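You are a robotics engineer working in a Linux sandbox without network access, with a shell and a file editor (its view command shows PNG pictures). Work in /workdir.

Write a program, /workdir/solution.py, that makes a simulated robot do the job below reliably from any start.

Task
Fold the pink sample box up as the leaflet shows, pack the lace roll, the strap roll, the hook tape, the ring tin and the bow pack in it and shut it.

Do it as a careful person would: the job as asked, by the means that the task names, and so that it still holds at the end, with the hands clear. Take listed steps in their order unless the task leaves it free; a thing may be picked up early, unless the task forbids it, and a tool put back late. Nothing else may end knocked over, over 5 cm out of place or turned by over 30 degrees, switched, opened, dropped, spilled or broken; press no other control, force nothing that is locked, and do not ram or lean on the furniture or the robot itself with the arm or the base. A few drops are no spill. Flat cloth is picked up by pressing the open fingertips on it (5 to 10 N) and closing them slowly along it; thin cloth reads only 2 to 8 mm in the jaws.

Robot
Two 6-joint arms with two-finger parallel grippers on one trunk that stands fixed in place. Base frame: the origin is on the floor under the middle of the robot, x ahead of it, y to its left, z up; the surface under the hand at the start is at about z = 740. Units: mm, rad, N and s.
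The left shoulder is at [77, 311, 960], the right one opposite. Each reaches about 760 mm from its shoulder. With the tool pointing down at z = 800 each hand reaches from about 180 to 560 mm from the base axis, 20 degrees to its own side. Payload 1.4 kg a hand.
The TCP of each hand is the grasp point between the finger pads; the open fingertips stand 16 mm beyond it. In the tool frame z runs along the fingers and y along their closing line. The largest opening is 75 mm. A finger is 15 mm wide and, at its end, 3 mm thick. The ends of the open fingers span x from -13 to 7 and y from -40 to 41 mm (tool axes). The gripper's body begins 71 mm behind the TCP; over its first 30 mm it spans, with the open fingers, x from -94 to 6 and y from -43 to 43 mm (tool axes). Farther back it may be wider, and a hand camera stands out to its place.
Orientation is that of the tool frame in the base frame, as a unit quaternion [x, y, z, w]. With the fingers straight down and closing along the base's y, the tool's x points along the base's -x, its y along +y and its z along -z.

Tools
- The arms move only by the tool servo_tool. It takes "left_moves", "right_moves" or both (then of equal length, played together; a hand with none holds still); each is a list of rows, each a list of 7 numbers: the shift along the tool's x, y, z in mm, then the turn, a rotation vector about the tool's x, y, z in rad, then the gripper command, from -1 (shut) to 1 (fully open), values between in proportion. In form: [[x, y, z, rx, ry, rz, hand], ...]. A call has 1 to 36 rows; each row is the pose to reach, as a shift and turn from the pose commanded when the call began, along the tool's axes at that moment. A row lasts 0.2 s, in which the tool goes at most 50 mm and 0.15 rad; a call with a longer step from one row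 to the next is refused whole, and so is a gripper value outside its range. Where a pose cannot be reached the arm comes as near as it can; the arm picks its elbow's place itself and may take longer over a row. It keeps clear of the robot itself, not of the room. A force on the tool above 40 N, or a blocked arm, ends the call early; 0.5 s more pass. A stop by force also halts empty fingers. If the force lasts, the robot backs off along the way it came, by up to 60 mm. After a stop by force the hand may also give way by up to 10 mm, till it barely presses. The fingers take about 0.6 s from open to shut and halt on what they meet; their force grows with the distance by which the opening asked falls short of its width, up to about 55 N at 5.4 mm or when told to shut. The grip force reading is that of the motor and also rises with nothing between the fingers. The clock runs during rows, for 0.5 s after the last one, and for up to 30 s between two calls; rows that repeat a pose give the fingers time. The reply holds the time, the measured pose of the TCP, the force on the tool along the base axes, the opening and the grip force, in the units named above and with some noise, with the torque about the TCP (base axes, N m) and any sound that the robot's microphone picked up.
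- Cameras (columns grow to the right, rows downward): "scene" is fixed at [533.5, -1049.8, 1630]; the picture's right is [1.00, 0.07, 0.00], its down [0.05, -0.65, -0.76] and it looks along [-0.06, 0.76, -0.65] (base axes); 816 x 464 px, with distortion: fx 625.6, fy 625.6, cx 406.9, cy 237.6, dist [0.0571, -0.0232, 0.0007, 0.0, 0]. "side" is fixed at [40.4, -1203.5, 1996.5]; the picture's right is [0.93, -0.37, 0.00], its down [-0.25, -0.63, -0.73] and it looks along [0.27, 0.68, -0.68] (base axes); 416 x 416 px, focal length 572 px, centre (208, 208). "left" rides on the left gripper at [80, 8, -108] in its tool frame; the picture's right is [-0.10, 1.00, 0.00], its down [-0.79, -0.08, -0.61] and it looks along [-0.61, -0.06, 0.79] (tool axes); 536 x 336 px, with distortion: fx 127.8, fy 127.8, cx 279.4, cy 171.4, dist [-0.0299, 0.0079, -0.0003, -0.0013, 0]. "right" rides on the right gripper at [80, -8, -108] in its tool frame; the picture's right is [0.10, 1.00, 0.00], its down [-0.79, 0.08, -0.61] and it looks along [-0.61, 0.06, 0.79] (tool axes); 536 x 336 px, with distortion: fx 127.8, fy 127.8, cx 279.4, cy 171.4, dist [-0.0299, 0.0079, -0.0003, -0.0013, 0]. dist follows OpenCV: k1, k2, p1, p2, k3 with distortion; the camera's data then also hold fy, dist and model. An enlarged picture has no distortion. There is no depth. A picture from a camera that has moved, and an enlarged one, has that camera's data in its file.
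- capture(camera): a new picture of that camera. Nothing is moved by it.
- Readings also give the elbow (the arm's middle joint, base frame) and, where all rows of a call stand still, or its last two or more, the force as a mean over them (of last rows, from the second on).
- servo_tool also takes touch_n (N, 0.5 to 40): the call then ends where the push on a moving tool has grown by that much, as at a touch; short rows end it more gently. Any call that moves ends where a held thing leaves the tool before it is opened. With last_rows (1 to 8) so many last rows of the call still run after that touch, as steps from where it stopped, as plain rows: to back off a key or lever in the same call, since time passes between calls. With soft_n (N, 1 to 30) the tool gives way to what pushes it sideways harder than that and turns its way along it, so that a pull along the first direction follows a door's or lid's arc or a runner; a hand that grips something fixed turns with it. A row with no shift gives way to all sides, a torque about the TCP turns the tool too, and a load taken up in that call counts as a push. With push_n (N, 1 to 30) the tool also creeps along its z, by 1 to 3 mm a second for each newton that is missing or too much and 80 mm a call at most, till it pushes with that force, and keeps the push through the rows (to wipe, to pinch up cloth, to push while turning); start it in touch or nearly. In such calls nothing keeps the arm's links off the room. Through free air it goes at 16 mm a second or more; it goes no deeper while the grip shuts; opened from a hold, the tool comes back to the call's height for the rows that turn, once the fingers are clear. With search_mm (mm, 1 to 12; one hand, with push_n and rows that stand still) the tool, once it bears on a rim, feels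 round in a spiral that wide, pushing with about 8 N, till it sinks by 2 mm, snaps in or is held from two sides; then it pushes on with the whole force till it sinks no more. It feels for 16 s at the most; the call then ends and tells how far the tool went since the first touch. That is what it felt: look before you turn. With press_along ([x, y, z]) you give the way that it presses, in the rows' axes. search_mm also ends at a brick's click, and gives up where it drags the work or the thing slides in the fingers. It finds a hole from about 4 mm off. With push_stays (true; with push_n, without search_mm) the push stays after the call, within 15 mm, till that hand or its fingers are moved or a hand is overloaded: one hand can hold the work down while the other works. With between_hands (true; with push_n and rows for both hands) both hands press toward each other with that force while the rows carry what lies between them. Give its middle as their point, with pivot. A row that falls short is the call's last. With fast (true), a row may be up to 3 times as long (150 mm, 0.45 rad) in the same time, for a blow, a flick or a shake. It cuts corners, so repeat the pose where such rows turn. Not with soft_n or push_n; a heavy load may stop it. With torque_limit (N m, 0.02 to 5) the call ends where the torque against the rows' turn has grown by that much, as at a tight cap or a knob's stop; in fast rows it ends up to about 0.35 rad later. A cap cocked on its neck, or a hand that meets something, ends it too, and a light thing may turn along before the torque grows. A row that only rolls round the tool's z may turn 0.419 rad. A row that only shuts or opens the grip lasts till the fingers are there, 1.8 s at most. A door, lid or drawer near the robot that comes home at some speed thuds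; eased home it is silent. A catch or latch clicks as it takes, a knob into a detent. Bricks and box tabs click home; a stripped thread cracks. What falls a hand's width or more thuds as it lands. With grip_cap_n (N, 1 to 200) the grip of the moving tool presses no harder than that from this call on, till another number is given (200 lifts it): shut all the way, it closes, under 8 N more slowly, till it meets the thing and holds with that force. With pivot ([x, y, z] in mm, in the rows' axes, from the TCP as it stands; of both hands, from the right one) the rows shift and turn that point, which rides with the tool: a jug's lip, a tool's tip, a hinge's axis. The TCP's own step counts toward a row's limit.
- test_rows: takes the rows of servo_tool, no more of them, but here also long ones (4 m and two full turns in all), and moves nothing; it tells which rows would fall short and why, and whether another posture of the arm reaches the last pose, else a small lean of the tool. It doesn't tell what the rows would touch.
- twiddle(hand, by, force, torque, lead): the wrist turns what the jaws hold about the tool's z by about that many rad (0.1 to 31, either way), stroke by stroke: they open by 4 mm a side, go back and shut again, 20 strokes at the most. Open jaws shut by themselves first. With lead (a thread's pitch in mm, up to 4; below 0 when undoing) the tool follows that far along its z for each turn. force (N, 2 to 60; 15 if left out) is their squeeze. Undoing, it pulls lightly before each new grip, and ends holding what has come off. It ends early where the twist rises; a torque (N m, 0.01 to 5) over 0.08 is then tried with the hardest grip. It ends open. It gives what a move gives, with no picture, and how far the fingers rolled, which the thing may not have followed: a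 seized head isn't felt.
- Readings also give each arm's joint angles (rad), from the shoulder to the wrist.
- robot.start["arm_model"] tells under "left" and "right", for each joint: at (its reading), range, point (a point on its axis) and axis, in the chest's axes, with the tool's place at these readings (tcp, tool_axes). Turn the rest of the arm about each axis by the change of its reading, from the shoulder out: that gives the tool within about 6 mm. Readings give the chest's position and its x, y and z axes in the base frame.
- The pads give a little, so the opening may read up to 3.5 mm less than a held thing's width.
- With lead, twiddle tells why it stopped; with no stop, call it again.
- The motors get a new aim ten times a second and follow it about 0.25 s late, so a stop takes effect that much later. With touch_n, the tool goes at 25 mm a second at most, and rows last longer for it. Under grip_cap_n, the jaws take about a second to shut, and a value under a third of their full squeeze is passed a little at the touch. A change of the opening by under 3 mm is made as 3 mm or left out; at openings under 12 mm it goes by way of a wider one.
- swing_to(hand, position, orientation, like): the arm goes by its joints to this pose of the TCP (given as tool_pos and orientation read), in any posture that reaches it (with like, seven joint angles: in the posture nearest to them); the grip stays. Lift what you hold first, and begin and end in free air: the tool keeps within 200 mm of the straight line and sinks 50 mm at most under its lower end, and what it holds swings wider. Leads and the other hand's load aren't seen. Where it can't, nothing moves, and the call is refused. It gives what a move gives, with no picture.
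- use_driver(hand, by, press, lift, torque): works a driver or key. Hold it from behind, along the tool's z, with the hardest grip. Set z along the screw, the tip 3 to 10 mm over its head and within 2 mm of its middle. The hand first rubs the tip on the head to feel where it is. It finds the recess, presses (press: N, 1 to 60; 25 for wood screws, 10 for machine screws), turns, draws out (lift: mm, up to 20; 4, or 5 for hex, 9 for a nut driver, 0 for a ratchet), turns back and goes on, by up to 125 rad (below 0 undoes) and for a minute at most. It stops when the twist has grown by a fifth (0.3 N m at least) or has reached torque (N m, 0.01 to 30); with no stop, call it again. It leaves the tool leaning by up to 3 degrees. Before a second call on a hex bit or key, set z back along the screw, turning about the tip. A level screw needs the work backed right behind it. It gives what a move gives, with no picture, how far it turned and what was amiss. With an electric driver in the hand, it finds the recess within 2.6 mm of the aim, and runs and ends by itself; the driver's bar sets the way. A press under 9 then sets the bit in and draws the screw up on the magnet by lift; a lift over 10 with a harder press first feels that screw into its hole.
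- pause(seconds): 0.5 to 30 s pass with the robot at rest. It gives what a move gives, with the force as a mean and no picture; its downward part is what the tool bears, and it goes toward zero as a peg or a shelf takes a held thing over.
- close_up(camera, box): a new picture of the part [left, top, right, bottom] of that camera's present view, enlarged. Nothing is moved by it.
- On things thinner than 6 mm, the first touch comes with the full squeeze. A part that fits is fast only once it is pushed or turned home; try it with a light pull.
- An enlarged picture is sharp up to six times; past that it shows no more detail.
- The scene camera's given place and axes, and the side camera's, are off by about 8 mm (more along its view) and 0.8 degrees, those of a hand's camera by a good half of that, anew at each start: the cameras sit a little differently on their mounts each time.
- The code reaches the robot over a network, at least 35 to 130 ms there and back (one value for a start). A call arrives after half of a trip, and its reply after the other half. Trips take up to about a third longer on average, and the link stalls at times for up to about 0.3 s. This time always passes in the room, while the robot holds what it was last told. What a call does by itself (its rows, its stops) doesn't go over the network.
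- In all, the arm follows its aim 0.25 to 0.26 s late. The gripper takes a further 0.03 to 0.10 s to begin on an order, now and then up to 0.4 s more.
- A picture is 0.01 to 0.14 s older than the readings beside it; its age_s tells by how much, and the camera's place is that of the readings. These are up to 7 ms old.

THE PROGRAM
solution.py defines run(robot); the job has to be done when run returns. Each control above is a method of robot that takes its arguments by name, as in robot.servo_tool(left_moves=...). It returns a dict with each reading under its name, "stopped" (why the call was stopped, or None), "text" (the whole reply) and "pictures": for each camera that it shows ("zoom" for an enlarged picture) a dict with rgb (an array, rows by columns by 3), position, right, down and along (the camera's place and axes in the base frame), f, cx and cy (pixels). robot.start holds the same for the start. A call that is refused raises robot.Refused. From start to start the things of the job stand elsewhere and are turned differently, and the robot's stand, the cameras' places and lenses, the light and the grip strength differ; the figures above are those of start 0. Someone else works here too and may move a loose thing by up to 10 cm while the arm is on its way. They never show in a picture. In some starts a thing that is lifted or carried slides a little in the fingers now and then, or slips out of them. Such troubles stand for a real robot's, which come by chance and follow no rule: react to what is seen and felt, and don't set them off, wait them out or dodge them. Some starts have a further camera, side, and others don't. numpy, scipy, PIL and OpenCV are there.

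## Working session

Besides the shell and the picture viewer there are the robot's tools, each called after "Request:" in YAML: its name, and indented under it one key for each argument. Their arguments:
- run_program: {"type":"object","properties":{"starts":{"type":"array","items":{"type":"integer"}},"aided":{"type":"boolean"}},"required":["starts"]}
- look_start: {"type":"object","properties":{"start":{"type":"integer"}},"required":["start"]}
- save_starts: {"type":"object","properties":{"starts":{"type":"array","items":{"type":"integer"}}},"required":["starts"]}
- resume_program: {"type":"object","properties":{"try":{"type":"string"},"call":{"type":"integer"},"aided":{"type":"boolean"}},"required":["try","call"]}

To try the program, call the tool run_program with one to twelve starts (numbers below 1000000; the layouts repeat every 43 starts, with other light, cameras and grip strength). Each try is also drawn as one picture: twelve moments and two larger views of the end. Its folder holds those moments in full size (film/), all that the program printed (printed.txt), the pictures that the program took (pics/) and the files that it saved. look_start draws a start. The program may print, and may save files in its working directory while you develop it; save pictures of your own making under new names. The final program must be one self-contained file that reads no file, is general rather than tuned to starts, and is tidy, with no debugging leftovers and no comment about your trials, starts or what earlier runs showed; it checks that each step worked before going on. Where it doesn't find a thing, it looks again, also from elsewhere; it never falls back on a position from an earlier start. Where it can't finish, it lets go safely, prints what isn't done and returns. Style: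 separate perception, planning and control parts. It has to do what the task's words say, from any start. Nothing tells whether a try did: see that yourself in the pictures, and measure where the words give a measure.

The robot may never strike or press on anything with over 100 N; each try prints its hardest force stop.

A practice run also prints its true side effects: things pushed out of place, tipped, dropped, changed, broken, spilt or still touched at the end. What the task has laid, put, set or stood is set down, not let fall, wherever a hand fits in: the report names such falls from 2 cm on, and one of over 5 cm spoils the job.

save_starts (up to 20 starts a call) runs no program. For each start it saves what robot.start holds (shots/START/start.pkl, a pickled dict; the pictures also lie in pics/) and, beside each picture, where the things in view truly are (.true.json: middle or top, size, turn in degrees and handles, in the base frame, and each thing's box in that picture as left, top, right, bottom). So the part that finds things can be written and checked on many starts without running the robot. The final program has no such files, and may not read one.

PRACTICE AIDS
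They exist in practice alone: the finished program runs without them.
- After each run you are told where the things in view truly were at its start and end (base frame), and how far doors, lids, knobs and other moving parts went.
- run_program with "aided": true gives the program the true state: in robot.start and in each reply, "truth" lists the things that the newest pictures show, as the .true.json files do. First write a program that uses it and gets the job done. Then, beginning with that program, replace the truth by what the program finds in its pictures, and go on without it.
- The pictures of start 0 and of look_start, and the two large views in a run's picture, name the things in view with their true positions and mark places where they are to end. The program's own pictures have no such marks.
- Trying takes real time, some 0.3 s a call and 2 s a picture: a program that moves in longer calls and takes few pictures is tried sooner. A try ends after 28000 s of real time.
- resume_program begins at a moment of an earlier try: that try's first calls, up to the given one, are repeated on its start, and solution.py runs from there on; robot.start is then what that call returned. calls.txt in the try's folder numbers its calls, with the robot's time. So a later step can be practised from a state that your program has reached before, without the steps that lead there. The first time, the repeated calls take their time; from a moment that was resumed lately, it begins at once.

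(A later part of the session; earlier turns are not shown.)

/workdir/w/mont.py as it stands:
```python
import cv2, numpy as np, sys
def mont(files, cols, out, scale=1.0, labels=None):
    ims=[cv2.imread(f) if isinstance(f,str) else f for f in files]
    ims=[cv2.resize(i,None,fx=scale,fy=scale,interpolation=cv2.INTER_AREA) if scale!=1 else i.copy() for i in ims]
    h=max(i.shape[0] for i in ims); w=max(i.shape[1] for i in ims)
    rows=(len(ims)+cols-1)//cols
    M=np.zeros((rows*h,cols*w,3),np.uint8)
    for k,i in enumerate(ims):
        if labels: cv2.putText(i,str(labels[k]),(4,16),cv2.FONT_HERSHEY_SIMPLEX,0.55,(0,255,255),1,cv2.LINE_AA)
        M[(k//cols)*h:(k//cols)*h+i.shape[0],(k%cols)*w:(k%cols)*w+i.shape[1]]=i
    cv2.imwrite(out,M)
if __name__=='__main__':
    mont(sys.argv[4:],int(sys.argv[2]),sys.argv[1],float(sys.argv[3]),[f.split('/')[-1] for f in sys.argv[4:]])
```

```bash
cd /workdir && cat src/e_plan.py
```

```text
# ---------------------------------------------------------------------------
# Planning: hand poses for each fold, and the choice among them
# ---------------------------------------------------------------------------

MAX_LEAD = 135          # how far a command may lie beyond the tool before the arm counts as blocked
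FINGERS = len(finger_balls(0))


def trunk_gap(balls):
    """Distance of a hand from the trunk and the plate that carries the shoulders."""
    hand = balls[:-LINK_BALLS]
    return np.min(np.linalg.norm(np.maximum(np.abs(hand[:, :3] - [30, 0, 620]) - [120, 420, 305], 0), axis=1) - hand[:, 3])


def mutual_gap(first, second):
    apart = np.linalg.norm(first[:, None, :3] - second[None, :, :3], axis=2)
    return np.min(apart - first[:, None, 3] - second[None, :, 3])


def shortfall(value, enough, least):
    """0 from `enough` up, 1 at `least`, and steeply more below that."""
    lack = max(0.0, (enough - value) / (enough - least))
    return lack ** 2 + (10 * lack if lack > 1 else 0)


def arms_flaw(first, second):
    return 2 * shortfall(mutual_gap(first, second), 50, 12)


class Stage:
    """An aim, the box as it is at that moment, and the panels that the fingers may touch."""

    def __init__(self, aim, carton, touching=(), width=None):
        self.aim, self.carton, self.touching = aim, carton, touching
        self.width = aim.width if width is None else width


class Planner:
    UNFIT = 10

    def __init__(self, room):
        self.room = room

    @staticmethod
    def envelopes(arm, aim):
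        """The arm's guard envelope where it will be, and where it will be commanded to be."""
        return [arm_balls(arm.kin, q, GUARD_BALLS) for q in arm.order(aim)[:1 if aim.force is None else 2]]

    def envelope(self, arm, aim):
        return np.vstack(self.envelopes(arm, aim))

    def flaws(self, arm, stage, other=None, spare=None):
        aim = stage.aim
        margin = arm.joints(aim.tool)[1]
        if margin < 0:
            return {"reach": self.UNFIT * (2 - margin)}
        flaws = {"reach": shortfall(margin, 0.3, 0.02)}
        if aim.force is not None:
            rest, ordered, _ = arm.order(aim)
            lead = np.linalg.norm(arm.kin.forward(ordered)[:3, 3] - arm.kin.forward(rest)[:3, 3])
            flaws["lead"] = 1.5 * shortfall(-lead, -70, -MAX_LEAD) + shortfall(arm.kin.margin(ordered), 0.1, 0.01)
        balls = arm_balls(arm.kin, arm.kin.solve(aim.tool)[0], np.vstack([finger_balls(stage.width), HAND_BALLS]))
        fingers, body = balls[:FINGERS], balls[FINGERS:]
        flaws["card"] = max(shortfall(stage.carton.gap(body), 20, 2),
                            shortfall(stage.carton.gap(fingers, stage.touching), 8, 1))
        flaws["table"] = shortfall(np.min(body[:, 2] - body[:, 3]) - self.room.height, 25, 6)
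        flaws["room"] = shortfall(self.room.gap(balls, spare), 18, 3)
        envelopes = self.envelopes(arm, aim)
        flaws["trunk"] = shortfall(min(map(trunk_gap, envelopes)), 45, 15)
        if other is not None:
            flaws["arms"] = arms_flaw(np.vstack(envelopes), other)
        return flaws

    def cost(self, arm, stages, other=None, limit=np.inf, spare=None, ignore=()):
        worst = {}
        for stage in stages:
            for name, value in self.flaws(arm, stage, other, spare).items():
                if name not in ignore:
                    worst[name] = max(worst.get(name, 0), value)
            if sum(worst.values()) > limit:
                break
        self.worst = worst
        return sum(worst.values())

    def best(self, moves, carton, other=None, spare=None):
        """The cheapest of some moves (each has an arm, stages and a cost of its own), and its cost."""
        choice, least = None, np.inf
        for move in sorted(moves, key=lambda m: m.dislike):
            if move.dislike < least:
                cost = move.dislike + self.cost(move.arm, move.stages(carton), other, least - move.dislike, spare)
                if cost < least:
                    choice, least = move, cost
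        return choice, least

    def raised(self, arm, tool, height):
        """Joints within reach that have the fingertips about this high over the table, or higher."""
        lift = max(0, self.room.height + height - apply(tool, TIP)[2])
        return np.clip(arm.joints(shifted(tool, Z * lift))[0], arm.kin.range[:, 0] + 0.03, arm.kin.range[:, 1] - 0.03)

    def route(self, arm, start, goal, carton, other, clear=70):
        """Joint waypoints from over one pose to over another, clear of the box, the room and the other arm."""
        best, least = None, np.inf
        for height, style in itertools.product((clear + 15, clear + 60, 200, 270), range(4)):
            first, last = self.raised(arm, start, height), self.raised(arm, goal, height)
            drawn_in = [[np.r_[q[0], -0.1, 1.3, 1.2, np.pi / 2, q[5]] for q in (first, last)]]
            middle = ([[], [np.r_[first[:5], last[5]]], [np.r_[last[:5], first[5]]]] + drawn_in)[style]
            way = [first] + middle + [last]
            cost = height / 500 + 0.15 * style
            samples = [a + t * (b - a) for a, b in zip(way, way[1:]) for t in np.linspace(0, 1, 3 + int(5 * np.abs(b - a).max()))]
            if cost < least:
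                cost += self.cost(arm, [Stage(Aim(arm.pose_at(q)), carton, width=75) for q in samples], other, least - cost,
                                  ignore=("reach",))
                low = min(apply(arm.pose_at(q), TIP)[2] for q in samples) - self.room.height
                cost += shortfall(low, clear, clear - 25)
            if cost < least:
                best, least = way, cost
        return best, least


def crease_of(carton, name, along=0.0):
    """A point of a panel's crease, the way out from it while flat, and the way the panel then turns."""
    panel = PANELS[name]
    T = carton.frames()[panel.parent]
    middle = panel.crease + panel.axis * (panel.edge @ panel.axis + along)
    return apply(T, middle), T[:3, :3] @ panel.out, T[:3, 2]


class Straddle:
    """One hand across a crease: one finger stands on the parent panel, the other lifts the edge."""

    def __init__(self, arm, name, side, lean, along, press):
        self.arm, self.name, self.side, self.lean, self.along = arm, name, side, lean, along
        self.effort = 1.3 if name == "lid flap" else 1.08 if "wing" in name else 1      # short, wide panels are stiffer
        self.press = press * self.effort
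        self.panels = (name, "inner wall") if name == "wall top" else (name,)
        self.depth = sum(PANELS[panel].depth for panel in self.panels)
        self.dislike = abs(lean) / 60 + (lean / 24) ** 2 + abs(along) / 300 + (22 - press) / 8

    def rest(self, carton):
        return sum(carton.folds[panel] for panel in self.panels)

    def axes(self, out, tilt):
        return frame(out * sind(tilt) - Z * cosd(tilt), y=(out * cosd(tilt) + Z * sind(tilt)) * self.side) \
            @ rot(self.lean * DEG * Y)

    def stand(self, carton, tilt, inset, height, width, press=0, ask=None):
        """The inner fingertip `inset` inside the crease and `height` over the card."""
        crease, out, _ = crease_of(carton, self.name, self.along)
        axes = self.axes(out, tilt)
        tip = np.array([5 * np.clip(-10 * axes[2, 0], -1, 1), -self.side * width / 2, 16])
        return aim_tip(axes, crease - out * inset + Z * (CARD / 2 + height), ask, -Z * press if press else None, tip)

    def clasp(self, carton, angle, radius, press=0, ask=None):
        """The fingers flat on both faces of the panel, their tips `radius` from the crease."""
        crease, out, _ = crease_of(carton, self.name, self.along)
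        point = crease + radius * (out * cosd(angle) + Z * sind(angle))
        return aim_tip(self.axes(out, angle - 90), point, ask, -Z * press if press else None)

    def inset(self, rest):
        return min(68 - self.depth * cosd(rest), 0.7 * self.depth)

    def span(self, rest, tilt):
        """The opening at which the edge stays where it met the outer finger."""
        inset = self.inset(rest)
        rise = min(0.85, (max(0, self.depth * sind(rest) - 2) + inset * sind(tilt)) / self.depth)
        return self.depth * np.sqrt(1 - rise ** 2) + inset * cosd(tilt)

    def stages(self, carton):
        touch = self.panels + (PANELS[self.name].parent,)
        rest = self.rest(carton)
        return [Stage(self.stand(carton, -2, self.inset(rest), 0, 75, self.press), carton, touch, 75),
                Stage(self.stand(carton, 32, self.inset(rest), 0, 45, self.press), carton, touch, 45),
                Stage(self.clasp(carton, 137, 14, 5), carton, touch, 10)][:4 - len(self.panels)]

    @staticmethod
    def options(arms, name):
        reach = 25 if "wing" in name or name == "wall top" else 56
        return [Straddle(arm, name, side, lean, along * reach, press)
                for arm in arms for side in (1, -1) for lean in range(-30, 31, 6)
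                for along in (-1, -0.5, 0, 0.5, 1) for press in (22, 19.5)]


class Draw:
    """A standing wall held between the fingers, from where the box is to another place."""

    def __init__(self, grip, place):
        self.arm, self.grip, self.place, self.dislike = grip.arm, grip, place, grip.dislike

    def stages(self, carton):
        name = self.grip.name
        return [Stage(self.grip.clasp(c, carton.folds[name], 18), c, (name,), 30)
                for c in (carton, Carton(self.place, carton.folds))]


class Hold:
    """Fingertips pressed on a panel that lies on the table: both if the hand stands level, else shut."""

    def __init__(self, arm, spot, turn, lean, press, tilt=0):
        self.arm, self.spot, self.turn, self.lean, self.tilt, self.press = arm, spot, turn, lean, tilt, press
        self.width = 0 if tilt else 60
        self.dislike = np.hypot(lean, tilt) / 60 + 0.2 * bool(tilt)

    def aim(self, carton, height=0, press=0):
        axes = carton.place[:3, :3] @ frame(-Z, x=heading(self.turn * DEG)) @ rot([self.tilt * DEG, self.lean * DEG, 0])
        tip = np.array([5 * np.clip(-10 * axes[2, 0], -1, 1), -3 * np.sign(axes[2, 1]) * bool(self.tilt), 16])
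        return aim_tip(axes, apply(carton.place, [*self.spot, CARD + height]), self.width, -Z * press if press else None, tip)

    def stages(self, carton):
        flat = [name for name in ("front wall", "wall top", "inner wall", "back wall", "lid") if abs(carton.folds[name]) < 10]
        return [Stage(self.aim(carton, 0, self.press), carton, ["base"] + flat)]

    @staticmethod
    def options(arm, spots, press, tilts=(0,)):
        return [Hold(arm, spot, turn, lean, press, tilt) for spot in spots for turn in range(0, 360, 30)
                for lean in (-24, -12, 0, 12, 24) for tilt in tilts]


class RollOver:
    """The leading fingertip lifts the front strip by its edge, stands the wall up and rolls the rest in."""

    # inset from the crease, height, tilt, opening, push inward, push down, wall's fold, fold of the two top creases
    LIFT = [(-108, 4, -25, 0, 0, 0, 0, 25), (-95, 3, -25, 0, 0, 0, 0, 25), (-81, 3, -25, 0, 3, 0, 0, 28),
            (-76, 13, -25, 0, 4, -1.5, 4, 36), (-68, 24, -25, 0, 4, -2, 10, 40), (-48, 46, -25, 0, 4.5, -1.5, 30, 45),
            (-33, 57, -25, 0, 4.5, 0, 45, 45), (-18, 63, -25, 0, 4.5, 1, 60, 45), (0, 65, -25, 0, 5, 2.5, 75, 45),
            (18, 62, -24, 0, 5, 4, 90, 52)]
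    ROLL = [(24, 58, -20, 44, 1.5, 7, 90, 66), (25, 47, -18, 44, 1, 10, 90, 95), (23, 41, -12, 28, 0, 10, 90, 112),
            (21, 27, -5, 25, 0, 9, 90, 140), (20, 12, 0, 23, 0, 5, 90, 160), (20, 8, 0, 23, 0, 3, 90, 160)]

    def __init__(self, arm, side, lean, along):
        self.arm, self.grip = arm, Straddle(arm, "front wall", side, lean, along, 22)
        self.dislike = self.grip.dislike + abs(along) / 100

    def aim(self, carton, step, ask=None):
        inset, height, tilt, width, inward, down = step[:6]
        aim = self.grip.stand(carton, tilt, inset, height - CARD, width, ask=width if ask is None else ask)
        aim.force = inward * carton.place[:3, 1] - down * Z
        return aim

    def stages(self, carton, steps=None):
        touch = ("front wall", "wall top", "inner wall", "left front ear", "right front ear")
        return [Stage(self.aim(carton, step), carton.folded({"front wall": step[6], "wall top": step[7] / 2, "inner wall": step[7] / 2}), touch)
                for step in steps or self.LIFT[2::3] + self.LIFT[-1:]]

    @staticmethod
    def options(arm):
        return [RollOver(arm, side, lean, along) for side in (1, -1) for lean in range(-24, 25, 8) for along in (-20, 0, 20)]


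class Roll:
    """An ear taken from above between the fingers and turned about its crease."""

    def __init__(self, arm, name, side, lean, first):
        self.arm, self.name, self.side, self.lean, self.first = arm, name, side, lean, first
        self.last = 154 if "back" in name else 143
        self.dislike = abs(lean) / 50 + (first % 30) / 40

    def aim(self, carton, angle, height=0, ask=None):
        panel = PANELS[self.name]
        T = carton.folded({self.name: angle, panel.parent: 88 if angle > 30 else 94}).frames()[self.name]
        up = X * np.sign(panel.edge[0])
        axes = frame(-up, x=panel.out * self.side) @ rot(self.lean * DEG * Y)
        point = panel.crease + up * 125 + panel.out * (34 + 6 * self.side)
        return aim_tip(T[:3, :3] @ axes, apply(T, point) + Z * height, ask)

    def stages(self, carton):
        touch = (self.name, PANELS[self.name].parent)
        return [Stage(self.aim(carton, a), carton.folded({self.name: a}), touch, 20) for a in (self.first, self.last, 70)]

    @staticmethod
    def options(arm, name, rest):
        firsts = (0, 10, 20) if rest < 30 else (rest,)
        return [Roll(arm, name, side, lean, first) for side in (1, -1) for lean in range(-24, 25, 8) for first in firsts]


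class FlapLift:
    """The standing flap between the fingers, carried up along the lid's arc."""

    TOP = 56

    def __init__(self, arm, side, lean, along):
        self.arm, self.grip = arm, Straddle(arm, "lid flap", side, lean, along, 22)
        self.dislike = abs(lean) / 60 + abs(along) / 200

    @staticmethod
    def raised(carton, angle):
        return carton.folded({"back wall": 0.7 * angle, "lid": 0.3 * angle})

    def aim(self, carton, angle, ask=None):
        flat = self.raised(carton, 0)
        clasp = self.grip.clasp(flat, min(88, carton.folds["lid flap"]) - angle / 8, 14, ask=ask)
        T = self.raised(carton, angle).frames()["lid"]
        return Aim(T @ inverse(flat.frames()["lid"]) @ clasp.tool, ask, T[:3, 2] * min(1, angle / 30))

    def stages(self, carton):
        return [Stage(self.aim(carton, a), self.raised(carton, a), ("lid flap",), 20) for a in (0, self.TOP / 2, self.TOP)]

    @staticmethod
    def options(arm):
        return [FlapLift(arm, side, lean, along) for side in (1, -1) for lean in range(-24, 25, 8) for along in (-40, 0, 40)]


class LidPush:
    """Shut fingers under the lid's front corner, then on its outer face ever nearer to the hinge."""

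    # back wall's fold, lid's fold, the tip's distance from the hinge (0: under the corner), tilt, push, extra push down
    RAISE = [(10, 2, 0, -30, 0.3, 0), (23, 6, 0, -30, 0.8, 0), (35, 8, 0, -30, 1, 0), (48, 11, 131, -30, 1.3, 0),
             (65, 12, 122, -30, 1.5, 0.3), (80, 12, 92, -30, 2, 1), (90, 13, 62, -30, 3, 1.5), (90, 22, 48, -28, 4, 1.5)]
    SHUT = [(90, 42, 48, -25, 4, 1), (90, 58, 52, -24, 4.5, 0), (90, 72, 55, -24, 5, 0)]

    def __init__(self, arm, side, lean, along, steps):
        self.arm, self.grip, self.steps = arm, Straddle(arm, "back wall", side, lean, along, 22), steps
        self.dislike = abs(lean) / 60 + abs(along) / 100

    @staticmethod
    def state(carton, step):
        return carton.folded({"back wall": step[0], "lid": step[1]})

    def aim(self, carton, step):
        distance, tilt, push, down = step[2:]
        T, out = self.state(carton, step).frames()["lid"], carton.place[:3, 1]
        lid = PANELS["lid"]
        point = apply(T, [self.grip.along, lid.crease[1] + (distance or lid.depth), 0])
        if not distance:
            point = point + 22 * (out * sind(tilt) - Z * cosd(tilt))
        axes = self.grip.axes(out, tilt)
        return aim_tip(axes, point, 0, push * T[:3, 2] - down * Z, [0, -3 * self.grip.side, 16])

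    def from_rest(self, carton):
        """The steps from where the lid rests now."""
        wall, lid = carton.folds["back wall"], carton.folds["lid"]
        first = (wall, lid, 0 if wall + lid < 60 else 131, -30, 0, 0)
        return [first] + [step for step in self.steps if step[0] + step[1] > wall + lid + 8]

    def stages(self, carton):
        steps = self.from_rest(carton)
        return [Stage(self.aim(carton, step), self.state(carton, step), ("lid", "lid flap", "back wall")) for step in steps[::-2] + steps[:1]]

    @staticmethod
    def options(arm, steps):
        return [LidPush(arm, side, lean, along, steps) for side in (1, -1) for lean in range(-24, 25, 8) for along in (-25, 0, 25)]


class Tuck:
    """Shut fingers that first bear on the front wall's top, then push the flap in behind it."""

    # inset from the front crease, height, tilt, opening, push inward, push down
    BRACE = (3, 48, -22, 0, 3, 13)
    PUSH = [(-12, 62, -25, 0, 0, 0), (0, 61, -25, 0, 1, 0), (9, 60, -25, 0, 7, 0)]

    def __init__(self, arm, side, lean, along):
        self.arm, self.roll = arm, RollOver(arm, side, lean, along)
        self.dislike = self.roll.dislike

    def aim(self, carton, height=0, press=0):
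        inset, top, tilt, width, inward, down = self.BRACE
        return self.roll.aim(carton, (inset, top + height, tilt, width, inward * bool(press), down * bool(press)))

    def stages(self, carton):
        touch = ("front wall", "wall top", "inner wall", "lid flap", "left front ear", "right front ear")
        return [Stage(aim, carton, touch) for aim in (self.aim(carton, 0, 1), self.roll.aim(carton, self.PUSH[-1]))]

    press = 13

    @staticmethod
    def options(arm):
        return [Tuck(arm, side, lean, along) for side in (1, -1) for lean in range(-24, 25, 8) for along in (-30, 0, 30)]
```

```bash
cd /workdir && cat src/f_job.py
```

```text
# ---------------------------------------------------------------------------
# The job
# ---------------------------------------------------------------------------

class Job:
    def __init__(self, rig, eyes):
        self.rig, self.eyes, self.room = rig, eyes, eyes.room
        self.planner = Planner(self.room)

    @property
    def carton(self):
        return self.eyes.carton

    def choose(self, moves, what, other=None, spare=None):
        move, cost = self.planner.best(moves, self.carton, other, spare)
        self.planner.cost(move.arm, move.stages(self.carton), other, spare=spare)
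        print("plan", what, move.arm.side, {k: v for k, v in vars(move).items() if k in ("side", "lean", "along", "spot", "turn", "tilt", "first")},
              {k: round(float(v), 1) for k, v in self.planner.worst.items() if v > 0.1})
        if cost > Planner.UNFIT:
            raise Trouble("no clear posture for the " + what)
        return move

    # -- moving about --

    def rise(self, arm, height=85):
        self.rig.move({arm: [Aim(arm.pose_at(self.planner.raised(arm, arm.aim.tool, height)))]}, step=30)

    def travel(self, arm, aim):
        """Up, across and down to an aim."""
        rig, other = self.rig, self.rig.other(arm)
        way, cost = self.planner.route(arm, arm.aim.tool, aim.tool, self.carton, self.planner.envelope(other, other.aim))
        if cost > 3: print("route", round(cost, 1), self.planner.worst)
        done = rig.move({arm: [Aim(arm.pose_at(way[0]))]}, step=30) if np.abs(way[0] - arm.q).max() > 0.03 else True
        done = done and rig.move({arm: [Aim(arm.pose_at(q), aim.width) for q in way[1:]]}, step=38, swing=True)
        if not (done and rig.move({arm: [aim]}, step=25, hold=1)):
            raise Trouble("the %s arm did not get through" % arm.side)

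    def park(self, arm):
        home = pose(frame(-Z, x=[-0.5, -0.8 * arm.sign, 0]), [230, 560 * arm.sign, 930])
        if np.linalg.norm(arm.aim.tool[:3, 3] - home[:3, 3]) > 30:
            arm.bias[:] = 0
            self.travel(arm, Aim(home))

    # -- folding with one hand --

    def stroke(self, grip, tilt, squeeze, dip=3):
        """Pinch the panel's edge and tilt the hand about the standing finger. True if the jaws then lie flat on it."""
        rig, arm, carton, press = self.rig, grip.arm, self.carton, grip.press
        rest = grip.rest(carton)
        inset = grip.inset(rest)
        rig.move({arm: [grip.stand(carton, -dip, inset, 6 + dip, 75, ask=75)]}, step=15, hold=1)
        rig.settle(arm)
        rig.move({arm: [grip.stand(carton, -dip, inset, 0, 75), grip.stand(carton, -dip, inset, 0, 75, press)]}, step=10, hold=1)
        rig.move({arm: [grip.stand(carton, -dip, inset, 0, grip.span(rest, 0), press, ask=0)]}, hold=4, grip_cap_n=squeeze * grip.effort)
        slack = arm.width - grip.span(rest, 0)
        print('slack', round(slack, 1), end=' ')
        if slack < -12:
            tilt = 0
        else:
            rig.move({arm: [grip.stand(carton, t, inset, 0, grip.span(rest, t) + slack, press) for t in np.linspace(0, tilt, 8)]},
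                     step=12, turn=0.08)
            self.eyes.look("tilt", arm)
        flush = inset * cosd(tilt) + 2
        if tilt and rest > 14 and len(grip.panels) == 1:
            if arm.width < grip.span(rest, tilt) + slack - 4:
                rig.move({arm: [grip.stand(carton, tilt, inset, 0, flush, press)]}, step=8, hold=3)
            if 1.5 < arm.width < flush + 7:
                rig.move({arm: [grip.clasp(carton, 90 + tilt, 14, 5)]}, step=15, hold=3)
                if 1.2 < arm.width < 5:
                    return True
        rig.move({arm: [grip.stand(carton, tilt, inset, 0, 75, press, ask=75)] * 3}, step=8)
        rig.move({arm: [grip.stand(carton, tilt, inset, 0, 75), grip.stand(carton, tilt - 4, inset, 8, 75),
                        grip.stand(carton, 0, inset, 12, 75)]}, step=22, turn=0.1)
        return False

    def fold_up(self, name, dwell=10, last=139):
        rig = self.rig
        grip = self.choose(Straddle.options(rig.arms, name), name)
        arm = grip.arm
        self.park(rig.other(arm))
        self.travel(arm, grip.stand(self.carton, -3, grip.inset(self.carton.folds[name]), 30, 75, ask=75))
        for attempt in range(7):
            rest = self.carton.folds[name]
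            if self.stroke(grip, 26 if rest < 8 else 32, 11 if rest < 24 else 12, dip=3 + 2 * min(attempt, 2) * (rest < 4)):
                break
            self.eyes.look("free", arm)
        else:
            raise Trouble("the %s would not come up" % name)
        carton = self.eyes.look("flush", arm)
        rig.move({arm: [grip.clasp(carton, 125, 14, 5, ask=0), grip.clasp(carton, last, 14, 5)]}, step=12, turn=0.1, hold=2, grip_cap_n=30)
        self.eyes.look("over", arm)
        rig.wait(dwell)
        rig.move({arm: [grip.clasp(carton, a, 14, p) for a, p in ((120, 4), (100, 2), (88, 0))]}, step=12, turn=0.1)
        rig.move({arm: [grip.clasp(carton, 88, 14, ask=25), grip.clasp(carton, 88, 14), grip.clasp(carton, 88, 60)]}, step=20)
        self.eyes.look("done", arm)

    def curl_strip(self):
        """Bend the front strip's edge up so far that a finger gets under it."""
        rig = self.rig
        grip = self.choose(Straddle.options(rig.arms, "wall top"), "front strip")
        arm = grip.arm
        self.park(rig.other(arm))
        self.travel(arm, grip.stand(self.carton, -3, grip.inset(grip.rest(self.carton)), 30, 75, ask=75))
        for attempt in range(4):
            self.stroke(grip, 28 if attempt == 0 else 32, 11)
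            self.eyes.look("free", arm, "side", 130)
            if grip.rest(self.carton) > 20:
                return
        raise Trouble("the front strip would not come up")

    def slide(self, place):
        """Take a standing wall between the fingers and draw the box to this place."""
        rig = self.rig
        walls = [name for name in ("right side", "left side") if self.carton.folds[name] > 60]
        draw = self.choose([Draw(Straddle(arm, name, side, lean, along, 22), place) for arm in rig.arms for name in walls
                            for side in (1, -1) for lean in range(-30, 31, 10) for along in (-30, 0, 30)], "slide")
        arm, grip, carton = draw.arm, draw.grip, self.carton
        angle = carton.folds[grip.name]
        self.park(rig.other(arm))
        self.travel(arm, grip.clasp(carton, angle, 60, ask=30))
        rig.settle(arm, 1.5)
        rig.move({arm: [grip.clasp(carton, angle, 18)]}, step=15, hold=1)
        rig.grip(arm, 0, hold=3, grip_cap_n=20)
        rig.move({arm: [grip.clasp(Carton(place, carton.folds), angle, 18)]}, step=10, turn=0.06, hold=1)
        rig.grip(arm, 25, hold=2)
        self.rise(arm)
        self.eyes.look("slid", arm)

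    # -- folding with two hands --

    def hold_down(self, hold):
        arm = hold.arm
        self.travel(arm, hold.aim(self.carton, 8))
        self.rig.settle(arm, 2)
        self.rig.move({arm: [hold.aim(self.carton), hold.aim(self.carton, 0, hold.press)]}, step=10, hold=1)

    def let_up(self, hold):
        self.rig.move({hold.arm: [hold.aim(self.carton), hold.aim(self.carton, 15)]}, step=18)

    def nearer_arm(self, direction):
        """The arm on the side of the box to which this direction of the box points."""
        return self.rig.arms[int((self.carton.place[:3, :3] @ direction)[1] < 0)]

    def pair(self, moves, holds, what):
        """A move for one hand and a hold for the other that keep clear of each other."""
        planner, carton = self.planner, self.carton
        holds = sorted(((h.dislike + planner.cost(h.arm, h.stages(carton)), i, h) for i, h in enumerate(holds)))
        moves = sorted(((m.dislike + planner.cost(m.arm, m.stages(carton), limit=Planner.UNFIT), i, m) for i, m in enumerate(moves)))
        holds = [(c, h, np.vstack([planner.envelope(h.arm, s.aim) for s in h.stages(carton)])) for c, _, h in holds if c < 4]
        best = (Planner.UNFIT, None, None)
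        for cost, _, move in moves[:60]:
            if not holds or cost + holds[0][0] > best[0]:
                break
            swept = np.vstack([planner.envelope(move.arm, s.aim) for s in move.stages(carton)])
            for more, hold, balls in holds:
                if cost + more < best[0]:
                    total = cost + more + arms_flaw(swept, balls)
                    if total < best[0]:
                        best = total, move, hold
        if best[1] is None:
            raise Trouble("no clear postures for the " + what)
        for m in best[1:]:
            print("plan", what, round(best[0], 1), m.arm.side, {k: v for k, v in vars(getattr(m, 'grip', m)).items() if k in ("side", "lean", "along", "spot", "turn", "tilt", "first")})
        return best

    def fold_ear(self, name, dwell=3):
        rig = self.rig
        plans = []
        for arm in rig.arms:
            try:
                plans.append(self.pair(Roll.options(arm, name, self.carton.folds[name]), Hold.options(rig.other(arm), [(x, y) for x in (-40, 40) for y in (-150, -110, -40, 40, 160, 240) if y > -80 or self.carton.folds['front wall'] < 10], 12), name))
            except Trouble:
                pass
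        _, roll, hold = min(plans, key=lambda plan: plan[0])
        arm = roll.arm
        self.park(arm)
        self.hold_down(hold)
        carton = self.eyes.look()
        self.travel(arm, roll.aim(carton, roll.first, 45, ask=40))
        rig.settle(arm, 1.5)
        rig.move({arm: [roll.aim(carton, roll.first)]}, step=15, hold=1)
        rig.grip(arm, 0, hold=3, grip_cap_n=20)
        self.eyes.look("grip", arm)
        rig.move({arm: [roll.aim(carton, angle) for angle in np.linspace(roll.first, roll.last, 8)]}, step=10, hold=2)
        self.eyes.look("in", arm)
        rig.wait(dwell)
        rig.move({arm: [roll.aim(carton, angle) for angle in (135, 115, 100, 90)]}, step=12)
        rig.grip(arm, 20, hold=2)
        self.rise(arm)
        self.let_up(hold)
        self.rise(hold.arm)
        self.eyes.look("done", arm)

    def lock_front(self):
        rig = self.rig
        arm = self.nearer_arm(-Y)
        spots = [(x, y) for x in (-20, 0, 20) for y in (20, 35)]
        _, roll, hold = self.pair(RollOver.options(arm), Hold.options(rig.other(arm), spots, 20, (-25, 0, 25)), "front wall")
        self.park(arm)
        self.hold_down(hold)
        carton = self.eyes.look()
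        self.travel(arm, shifted_aim(roll.aim(carton, roll.LIFT[0]), Z * 8))
        rig.settle(arm)
        for part in (roll.LIFT[:5], roll.LIFT[5:]):
            rig.move({arm: [roll.aim(carton, step) for step in part]}, step=8)
            self.eyes.look("lift", arm, "side", 130)
        rig.move({arm: [roll.aim(carton, roll.ROLL[0])]}, step=8)
        self.eyes.look("roll", arm, "side", 130)
        self.let_up(hold)
        self.park(hold.arm)
        self.eyes.look("roll", arm, half=130)
        for step in roll.ROLL[1:]:
            rig.move({arm: [roll.aim(carton, step)]}, step=8)
            self.eyes.look("roll", arm, half=130)
        clicks = rig.clicks
        for cap in (25, 40, 200):
            if arm.width > 14:
                rig.move({arm: [roll.aim(carton, (12, 10, 0, 15, 0, 1), ask=0)]}, step=8, hold=4, grip_cap_n=cap)
                self.eyes.look("shut", arm, half=130)
        if arm.width > 14:
            raise Trouble("the inner wall would not go home")
        self.seat_tabs(roll, carton, clicks)

    def seat_tabs(self, roll, carton, clicks):
        """Stroke the double wall downward in a light grip until its tabs click, then press on its top."""
        rig, arm = self.rig, roll.arm
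        for attempt in range(4):
            rig.move({arm: [roll.aim(carton, (8, 12, 0, 10, 0, 0), ask=28)] * 2 + [roll.aim(carton, (17, 32, 0, 28, 0, 0))]}, step=15, hold=1)
            rig.grip(arm, 0, hold=4, grip_cap_n=10 + 2 * attempt)
            rig.move({arm: [roll.aim(carton, (8, 12, 0, 10, 0, 22), ask=0)]}, step=8, hold=3)
            self.eyes.look("drag", arm, half=130)
            if rig.clicks >= clicks + 2:
                break
        rig.move({arm: [roll.aim(carton, (8, 8, 0, 10, 0, 0), ask=0), roll.aim(carton, (17, 8, 0, 28, 0, 0))]}, step=15, hold=1)
        self.press_top(roll, carton)

    def press_top(self, roll, carton):
        rig, arm = self.rig, roll.arm
        rig.move({arm: [roll.aim(carton, (17, 62, 0, 28, 0, 0))]}, step=20)
        carton = self.eyes.look("up", arm, half=130)
        rig.move({arm: [roll.aim(carton, (3, 58, 0, 0, 0, 0))]}, step=15, hold=3, grip_cap_n=10)
        rig.settle(arm)
        rig.move({arm: [roll.aim(carton, (3, 48, 0, 0, 0, 0)), roll.aim(carton, (3, 48, 0, 0, 0, 22))]}, step=8, hold=3)
        self.eyes.look("press", arm, half=130)
        rig.move({arm: [roll.aim(carton, (3, 48, 0, 0, 0, 0)), roll.aim(carton, (3, 80, 0, 0, 0, 0))]}, step=20)
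        self.eyes.look("done", arm, half=130)

    def crease_lid(self):
        """Lift the lid by its flap so far that it stays off the table."""
        rig, arm = self.rig, self.nearer_arm(Y)
        spots = [(x, y) for x in (-30, 0, 30) for y in (10, 40)]
        _, lift, hold = self.pair(FlapLift.options(arm), Hold.options(rig.other(arm), spots, 12, (-20, 0, 20)), "lid")
        self.park(arm)
        self.hold_down(hold)
        carton = self.eyes.look()
        self.travel(arm, shifted_aim(lift.aim(carton, 0, 30), Z * 45))
        rig.settle(arm, 1.5)
        rig.move({arm: [lift.aim(carton, 0)]}, step=15, hold=1)
        rig.grip(arm, 0, hold=3, grip_cap_n=20)
        self.eyes.look("grip", arm)
        rig.move({arm: [lift.aim(carton, angle) for angle in np.linspace(0, lift.TOP, 7)]}, step=18, hold=5)
        self.eyes.look("lifted", arm)
        rig.move({arm: [lift.aim(carton, angle) for angle in np.linspace(lift.TOP, 18, 5)]}, step=22)
        rig.grip(arm, 25, hold=2)
        rig.move({arm: [shifted_aim(arm.aim, -35 * arm.aim.tool[:3, 2])]}, step=20)
        self.let_up(hold)
        self.rise(hold.arm)
        self.eyes.look("done", arm)

    def stand_lid(self):
        """Push the back wall upright and let it sink back to where it rests."""
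        rig, arm = self.rig, self.nearer_arm(Y)
        spots = [(x, y) for x in (-20, 0, 20) for y in (-20, 0)]
        _, push, hold = self.pair(LidPush.options(arm, LidPush.RAISE), Hold.options(rig.other(arm), spots, 16, (-25, 0, 25)), "back wall")
        self.park(arm)
        self.hold_down(hold)
        carton = self.eyes.look()
        steps = push.from_rest(carton)
        self.travel(arm, shifted_aim(push.aim(carton, steps[0]), carton.place[:3, 1] * 25))
        for step in steps:
            rig.move({arm: [push.aim(carton, step)]}, step=14)
            self.eyes.look("push", arm)
        rig.wait(10)
        rig.move({arm: [push.aim(carton, step) for step in push.RAISE[:2:-1]]}, step=20)
        rig.move({arm: [shifted_aim(arm.aim, carton.place[:3, 1] * 40)]}, step=20)
        self.let_up(hold)
        self.rise(hold.arm)
        self.eyes.look("done", arm)

    def shut_lid(self):
        rig, arm = self.rig, self.nearer_arm(Y)
        other = rig.other(arm)
        _, push, tuck = self.pair(LidPush.options(arm, LidPush.RAISE + LidPush.SHUT), Tuck.options(other), "lid")
        self.park(arm)
        self.hold_down(tuck)
        carton = self.eyes.look()
        steps = push.from_rest(carton)
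        self.travel(arm, shifted_aim(push.aim(carton, steps[0]), carton.place[:3, 1] * 25))
        rig.move({arm: [push.aim(carton, step) for step in steps[:-4]]}, step=14)
        for step in steps[-4:]:
            rig.move({arm: [push.aim(carton, step)]}, step=12)
            self.eyes.look("push", arm)
        rig.move({arm: [push.aim(carton, (90, 77, 55, -24, 9, 0))]}, step=12, hold=1)
        self.eyes.look("land", arm)
        rig.move({other: [tuck.aim(carton), shifted_aim(tuck.aim(carton), np.array([0, 0, 4]) - 15 * carton.place[:3, 1]), tuck.roll.aim(carton, tuck.PUSH[0])]}, step=15, hold=1)
        rig.settle(other, 1.5)
        self.eyes.look("ready", other, "side")
        for step in tuck.PUSH[1:]:
            aim = push.aim(carton, (90, 78, 55, -24, 12, 0))
            aim.force = aim.force - 0.3 * step[4] * carton.place[:3, 1]
            rig.move({other: [tuck.roll.aim(carton, step)], arm: [aim]}, step=6, hold=1)
            self.eyes.look("tuck", other, "side")
        rig.move({other: [tuck.roll.aim(carton, (5, 58, -25, 0, 0, 0)), tuck.roll.aim(carton, (-25, 75, -25, 0, 0, 0))]}, step=12)
        self.eyes.look("left", other, "side")
        self.park(other)
        rig.move({arm: [push.aim(carton, (90, 90, 55, -20, 18, 0))]}, step=8, hold=3)
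        self.eyes.look("press", arm)
        rig.move({arm: [push.aim(carton, (90, 90, 55, -20, 0, 0)), shifted_aim(push.aim(carton, (90, 90, 55, -20, 0, 0)), 50 * Z)]}, step=15)
        self.eyes.look("off", arm)
        self.park(arm)
```

Request:
resume_program:
  try: "044_start0"
  call: 785
  aided: true

```text
start 0: the program ran to its end; ended at 1236 s after 56 calls; force stops 0; side effects: none; picture: runs/045_start0/film.png
truly, at the start (base frame, mm): pink sample box middle [466.0, 69.0, 741.0], turned -167.0 degrees; lace roll middle [466.0, 343.0, 752.0], turned 137.0 degrees; pink sample box inside top [467.0, 67.0, 743.0], turned -167.0 degrees; strap roll middle [613.0, 293.0, 749.0], turned 169.0 degrees; hook tape middle [696.0, -281.0, 754.0], turned 41.0 degrees; ring tin middle [546.0, -323.0, 750.0], turned -33.0 degrees; bow pack middle [530.0, -407.0, 751.0], turned -65.0 degrees; pink sample box right lid wing middle [400.0, -158.0, 741.0], turned to 0.0 degrees (shut 90.0, open 0.0); pink sample box right back ear middle [368.0, -60.0, 741.0], turned to 0.0 degrees (shut 90.0, open 0.0); pink sample box lid middle [511.0, -130.0, 741.0], turned to 0.0 degrees (shut 90.0, open 0.0); pink sample box lid flap middle [532.0, -222.0, 741.0], turned to 0.0 degrees (shut 90.0, open 0.0); pink sample box back wall middle [489.0, -33.0, 741.0], turned to -0.0 degrees (shut 90.0, open 0.0); pink sample box right side middle [345.0, 41.0, 741.0], turned to 0.0 degrees (shut 90.0, open 0.0); pink sample box inner wall middle [432.0, 220.0, 741.0], turned to 0.0 degrees (shut 90.0, open 0.0); pink sample box left lid wing middle [623.0, -107.0, 741.0], turned to 0.0 degrees (shut 90.0, open 0.0); pink sample box wall top middle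 [438.0, 196.0, 741.0], turned to -0.0 degrees (shut 90.0, open 0.0)
truly, at the end (base frame, mm): pink sample box middle [376.0, 141.0, 741.0], turned -160.0 degrees; lace roll middle [466.0, 343.0, 752.0], turned 137.0 degrees; pink sample box inside top [377.0, 140.0, 743.0], turned -160.0 degrees; strap roll middle [613.0, 293.0, 749.0], turned 169.0 degrees; hook tape middle [696.0, -281.0, 754.0], turned 41.0 degrees; ring tin middle [546.0, -323.0, 750.0], turned -33.0 degrees; bow pack middle [530.0, -407.0, 751.0], turned -65.0 degrees; pink sample box wall top middle [350.0, 215.0, 786.0], turned to 94.8 degrees (shut 90.0, open 0.0); pink sample box front wall middle [349.0, 219.0, 764.0], turned to 89.4 degrees (shut 90.0, open 0.0); pink sample box inner wall middle [351.0, 212.0, 764.0], turned to 84.2 degrees (shut 90.0, open 0.0)
truly, parts that move: pink sample box right lid wing turns from 90 (shut) to 0 (open) degrees: 0 at the start, 0 to 80.8 on the way, 78.9 at the end; pink sample box right back ear turns from 90 (shut) to 0 (open) degrees: 0 at the start, 0 to 149.5 on the way, 87.9 at the end; pink sample box lid turns from 90 (shut) to 0 (open) degrees: 0 at the start, -0.5 to 42.5 on the way, 22.7 at the end; pink sample box lid flap turns from 90 (shut) to 0 (open) degrees: 0 at the start, 0 to 100.2 on the way, 81.6 at the end; pink sample box back wall turns from 90 (shut) to 0 (open) degrees: -0 at the start, -2.2 to 90.9 on the way, 53.4 at the end; pink sample box right side turns from 90 (shut) to 0 (open) degrees: 0 at the start, 0 to 89.8 on the way, 89.7 at the end; pink sample box inner wall turns from 90 (shut) to 0 (open) degrees: 0 at the start, 0 to 95.7 on the way, 84.2 at the end; pink sample box left lid wing turns from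 90 (shut) to 0 (open) degrees: 0 at the start, 0 to 81.2 on the way, 79 at the end
plan lid 2.1 right {'side': -1, 'lean': 8, 'along': -25}
plan lid 2.1 left {}
16 push [-24.  59.  90.] F[4. 6. 3.] w0.0/0  | box 404 33 741 -180 
19 push [-24.  49.  84.] F[-5.  2.  5.] w0.0/0 lid=42 | box 404 34 741 -180 
22 push [-23.  48.  83.] F[ 7. 10.  8.] w0.0/0 lbe=91 | box 404 34 741 -180 
25 push [-23.  47.  84.] F[ 3.  9. 12.] w0.0/0 lbe=94 | box 404 34 741 -180 
28 land [-23.  46.  85.] F[ 2.  9. 19.] w0.0/0 lbe=96 llw=80 | box 404 34 741 -180 
32 ready [ 31. -80.  61.] F[-1. -0.  1.] w0.3/0 lbe=98 | box 406 49 741 -179 
35 tuck [ 30. -62.  63.] F[-3.  0.  0.] w0.3/0 rlw=79 llw=79 | box 406 49 741 -179 
38 tuck [ 30. -20.  67.] F[ 1. -4. -1.] w0.0/0 lbe=96 lid=34 lf=100 | box 404 71 741 -178 
41 left [ 29. -72.  75.] F[-5.  2. -3.] w0.3/0 lid=42 lf=82 | box 405 71 741 -178 
47 press [-20. 130.  10.] F[-1.  2. 13.] w0.0/0 lbe=91 bw=52 lid=22 | box 384 109 741 -166 
50 off [ -7. 143.  94.] F[-5. -1. -1.] w0.1/1 lbe=90 bw=54 | box 375 139 741 -162 
55 end  bw=53 lid=23 | box 376 141 741 -160 
56 end   | box 376 141 741 -160
```

```bash
cd /workdir && cat w/v.py && ls runs/045_start0/pics | head -50 && python3 w/v.py 45 4 0.6
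```

```text
import sys,glob,os; sys.path.insert(0,'/workdir/w')
from mont import *
# v.py run cols scale indices(python slice list)
r=sys.argv[1]; runs=sorted(glob.glob('/workdir/runs/*'))
d=runs[int(r)] if r.startswith('-') else glob.glob('/workdir/runs/%03d_*'%int(r))[0]
pat=os.environ.get('P','pics/*.png')
fs=[f for f in sorted(glob.glob(d+'/'+pat)) if not os.path.basename(f).startswith('000_') or 'P' in os.environ]
sel=[]
for a in sys.argv[4:] or [':']:
    sel+=eval('fs[%s]'%a) if ':' in a else [fs[int(a)]]
g=float(os.environ.get('G',1.3)); sc=float(sys.argv[3])
ims=[np.clip(cv2.imread(f)*g,0,255).astype(np.uint8) for f in sel]
mont(ims,int(sys.argv[2]),'/workdir/w/m.png',sc,[os.path.basename(f)[:-4] for f in sel]); print(d,len(fs))
859_zoom.json
859_zoom.png
860_zoom.json
860_zoom.png
861_zoom.json
861_zoom.png
869_zoom.json
869_zoom.png
875_zoom.json
875_zoom.png
876_zoom.json
876_zoom.png
878_zoom.json
878_zoom.png
879_zoom.json
879_zoom.png
881_zoom.json
881_zoom.png
882_zoom.json
882_zoom.png
884_zoom.json
884_zoom.png
885_zoom.json
885_zoom.png
887_zoom.json
887_zoom.png
888_zoom.json
888_zoom.png
891_zoom.json
891_zoom.png
892_zoom.json
892_zoom.png
894_zoom.json
894_zoom.png
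895_zoom.json
895_zoom.png
897_zoom.json
897_zoom.png
898_zoom.json
898_zoom.png
900_zoom.json
900_zoom.png
901_zoom.json
901_zoom.png
906_zoom.json
906_zoom.png
907_zoom.json
907_zoom.png
909_zoom.json
909_zoom.png
/workdir/runs/045_start0 28
```

View /workdir/w/m.png

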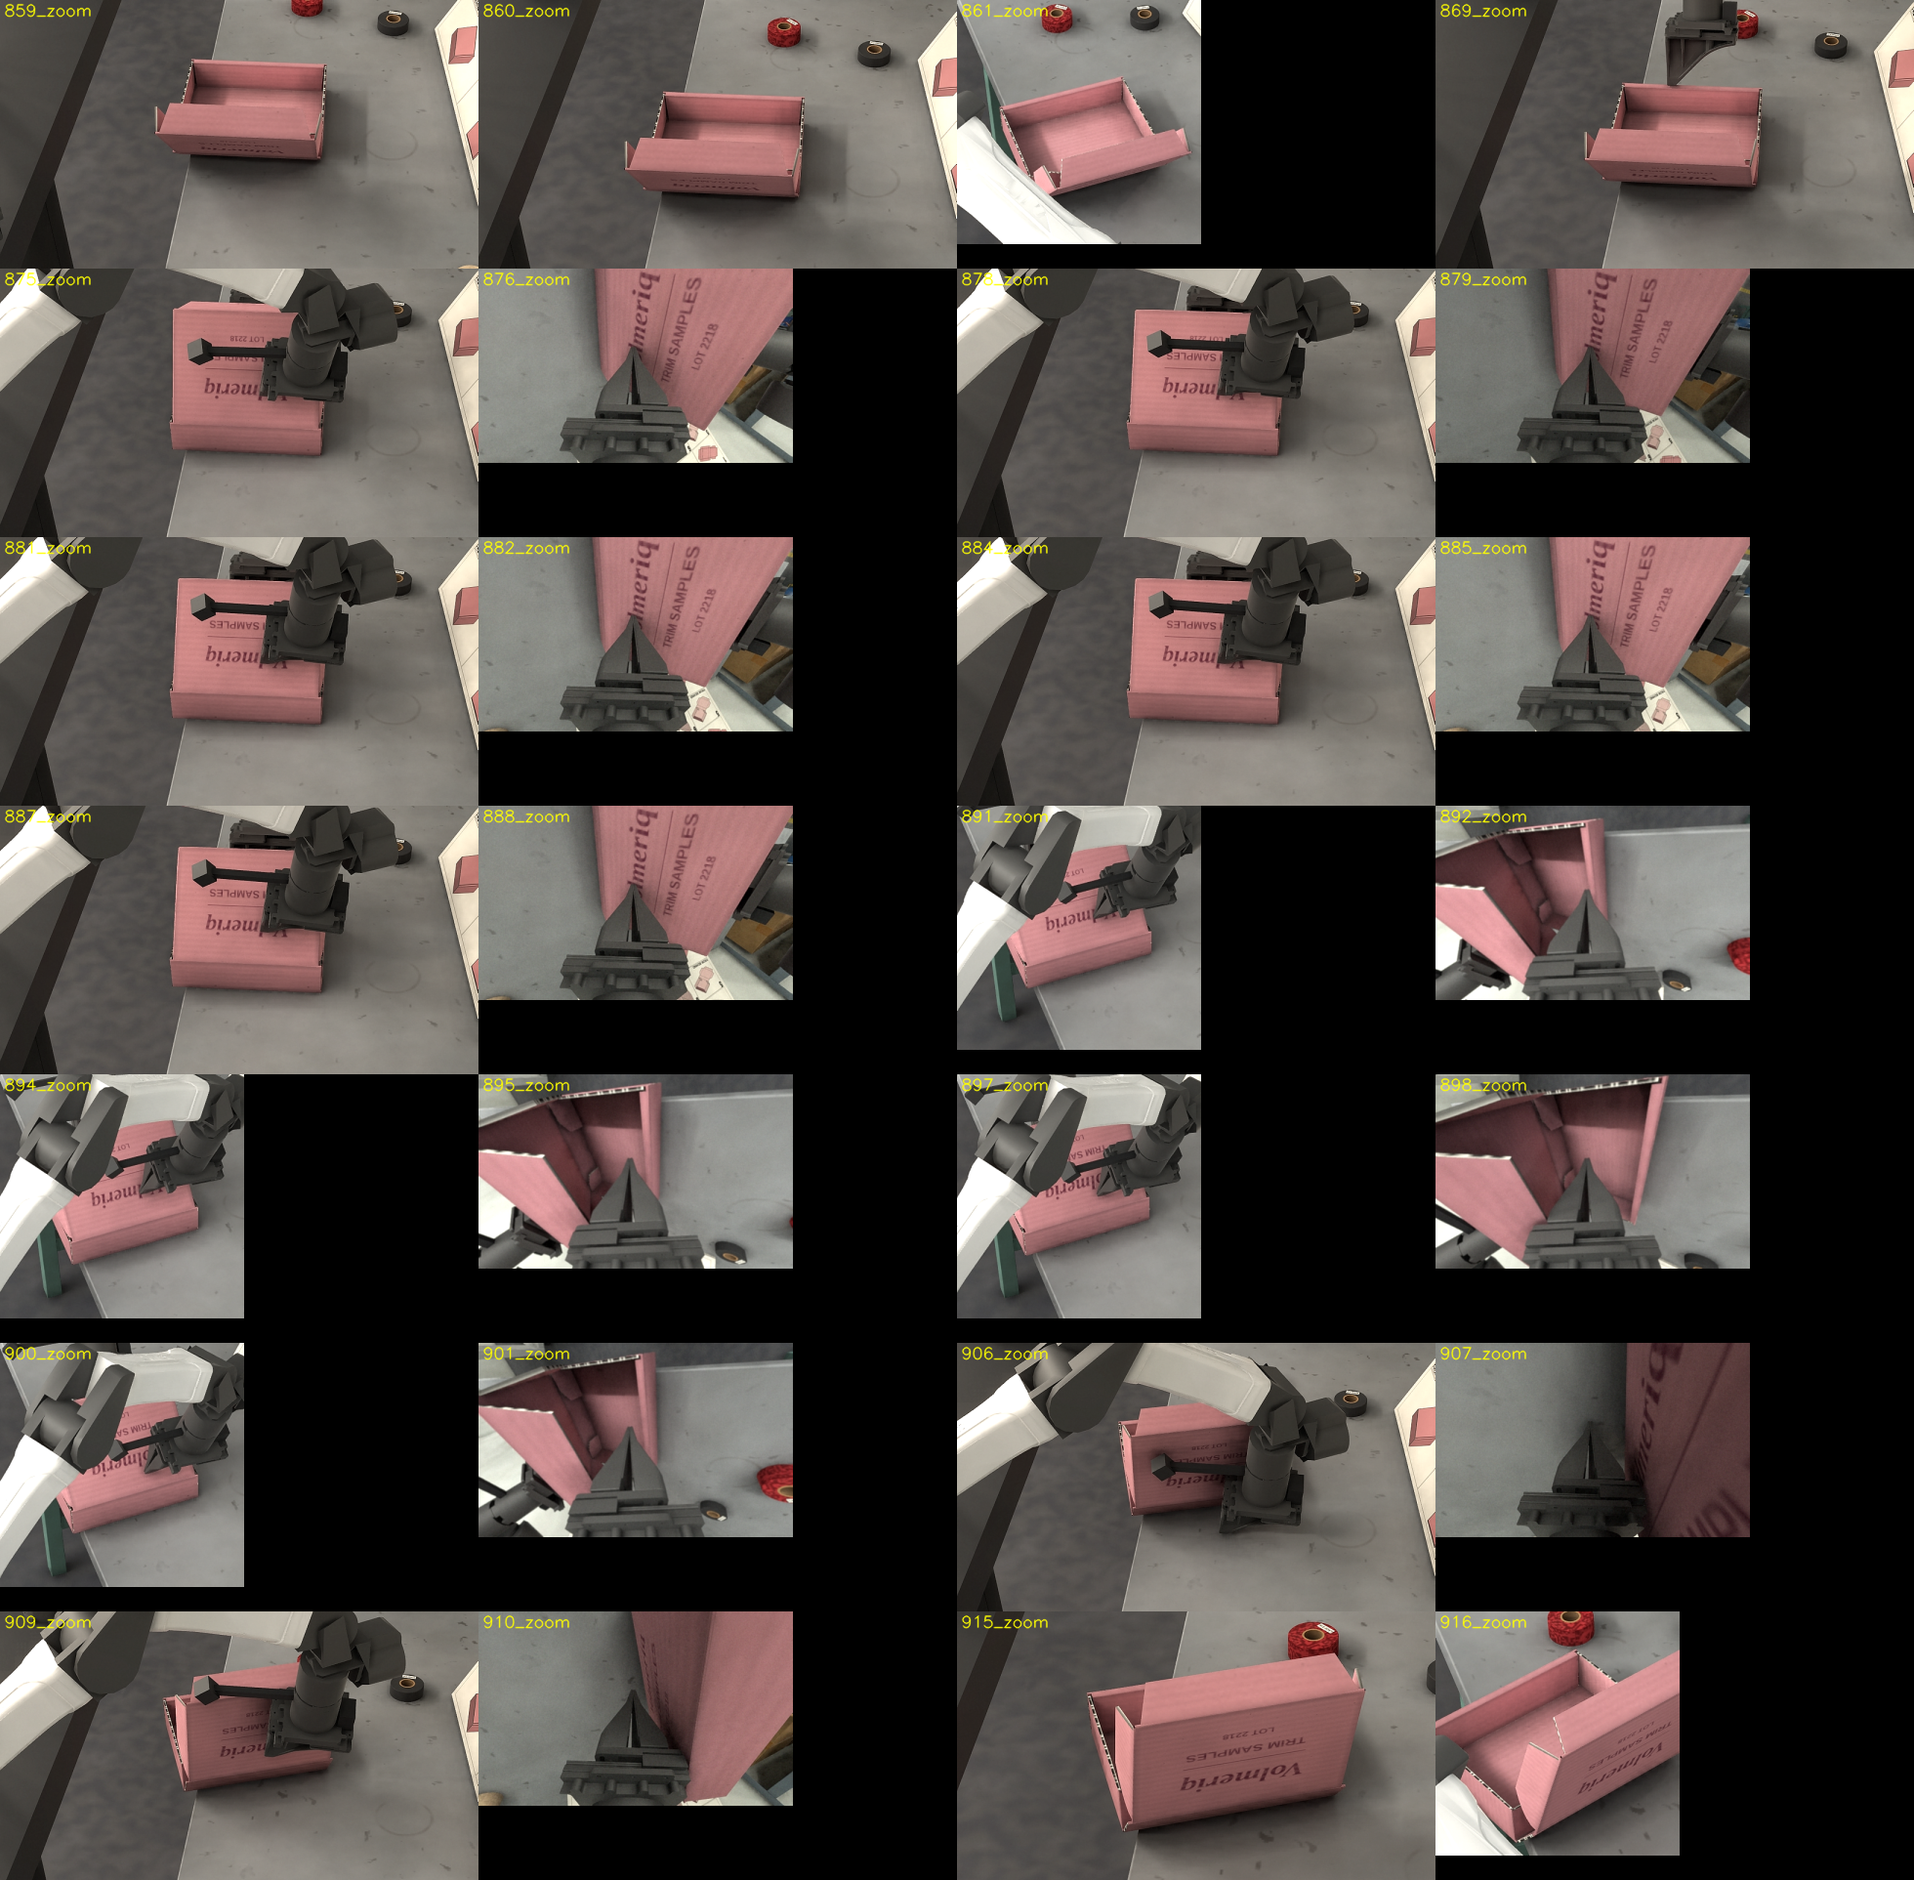

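```bash
cd /workdir && G=1.8 python3 w/v.py 45 2 1.6 15 21 27
```

```text
/workdir/runs/045_start0 28
```

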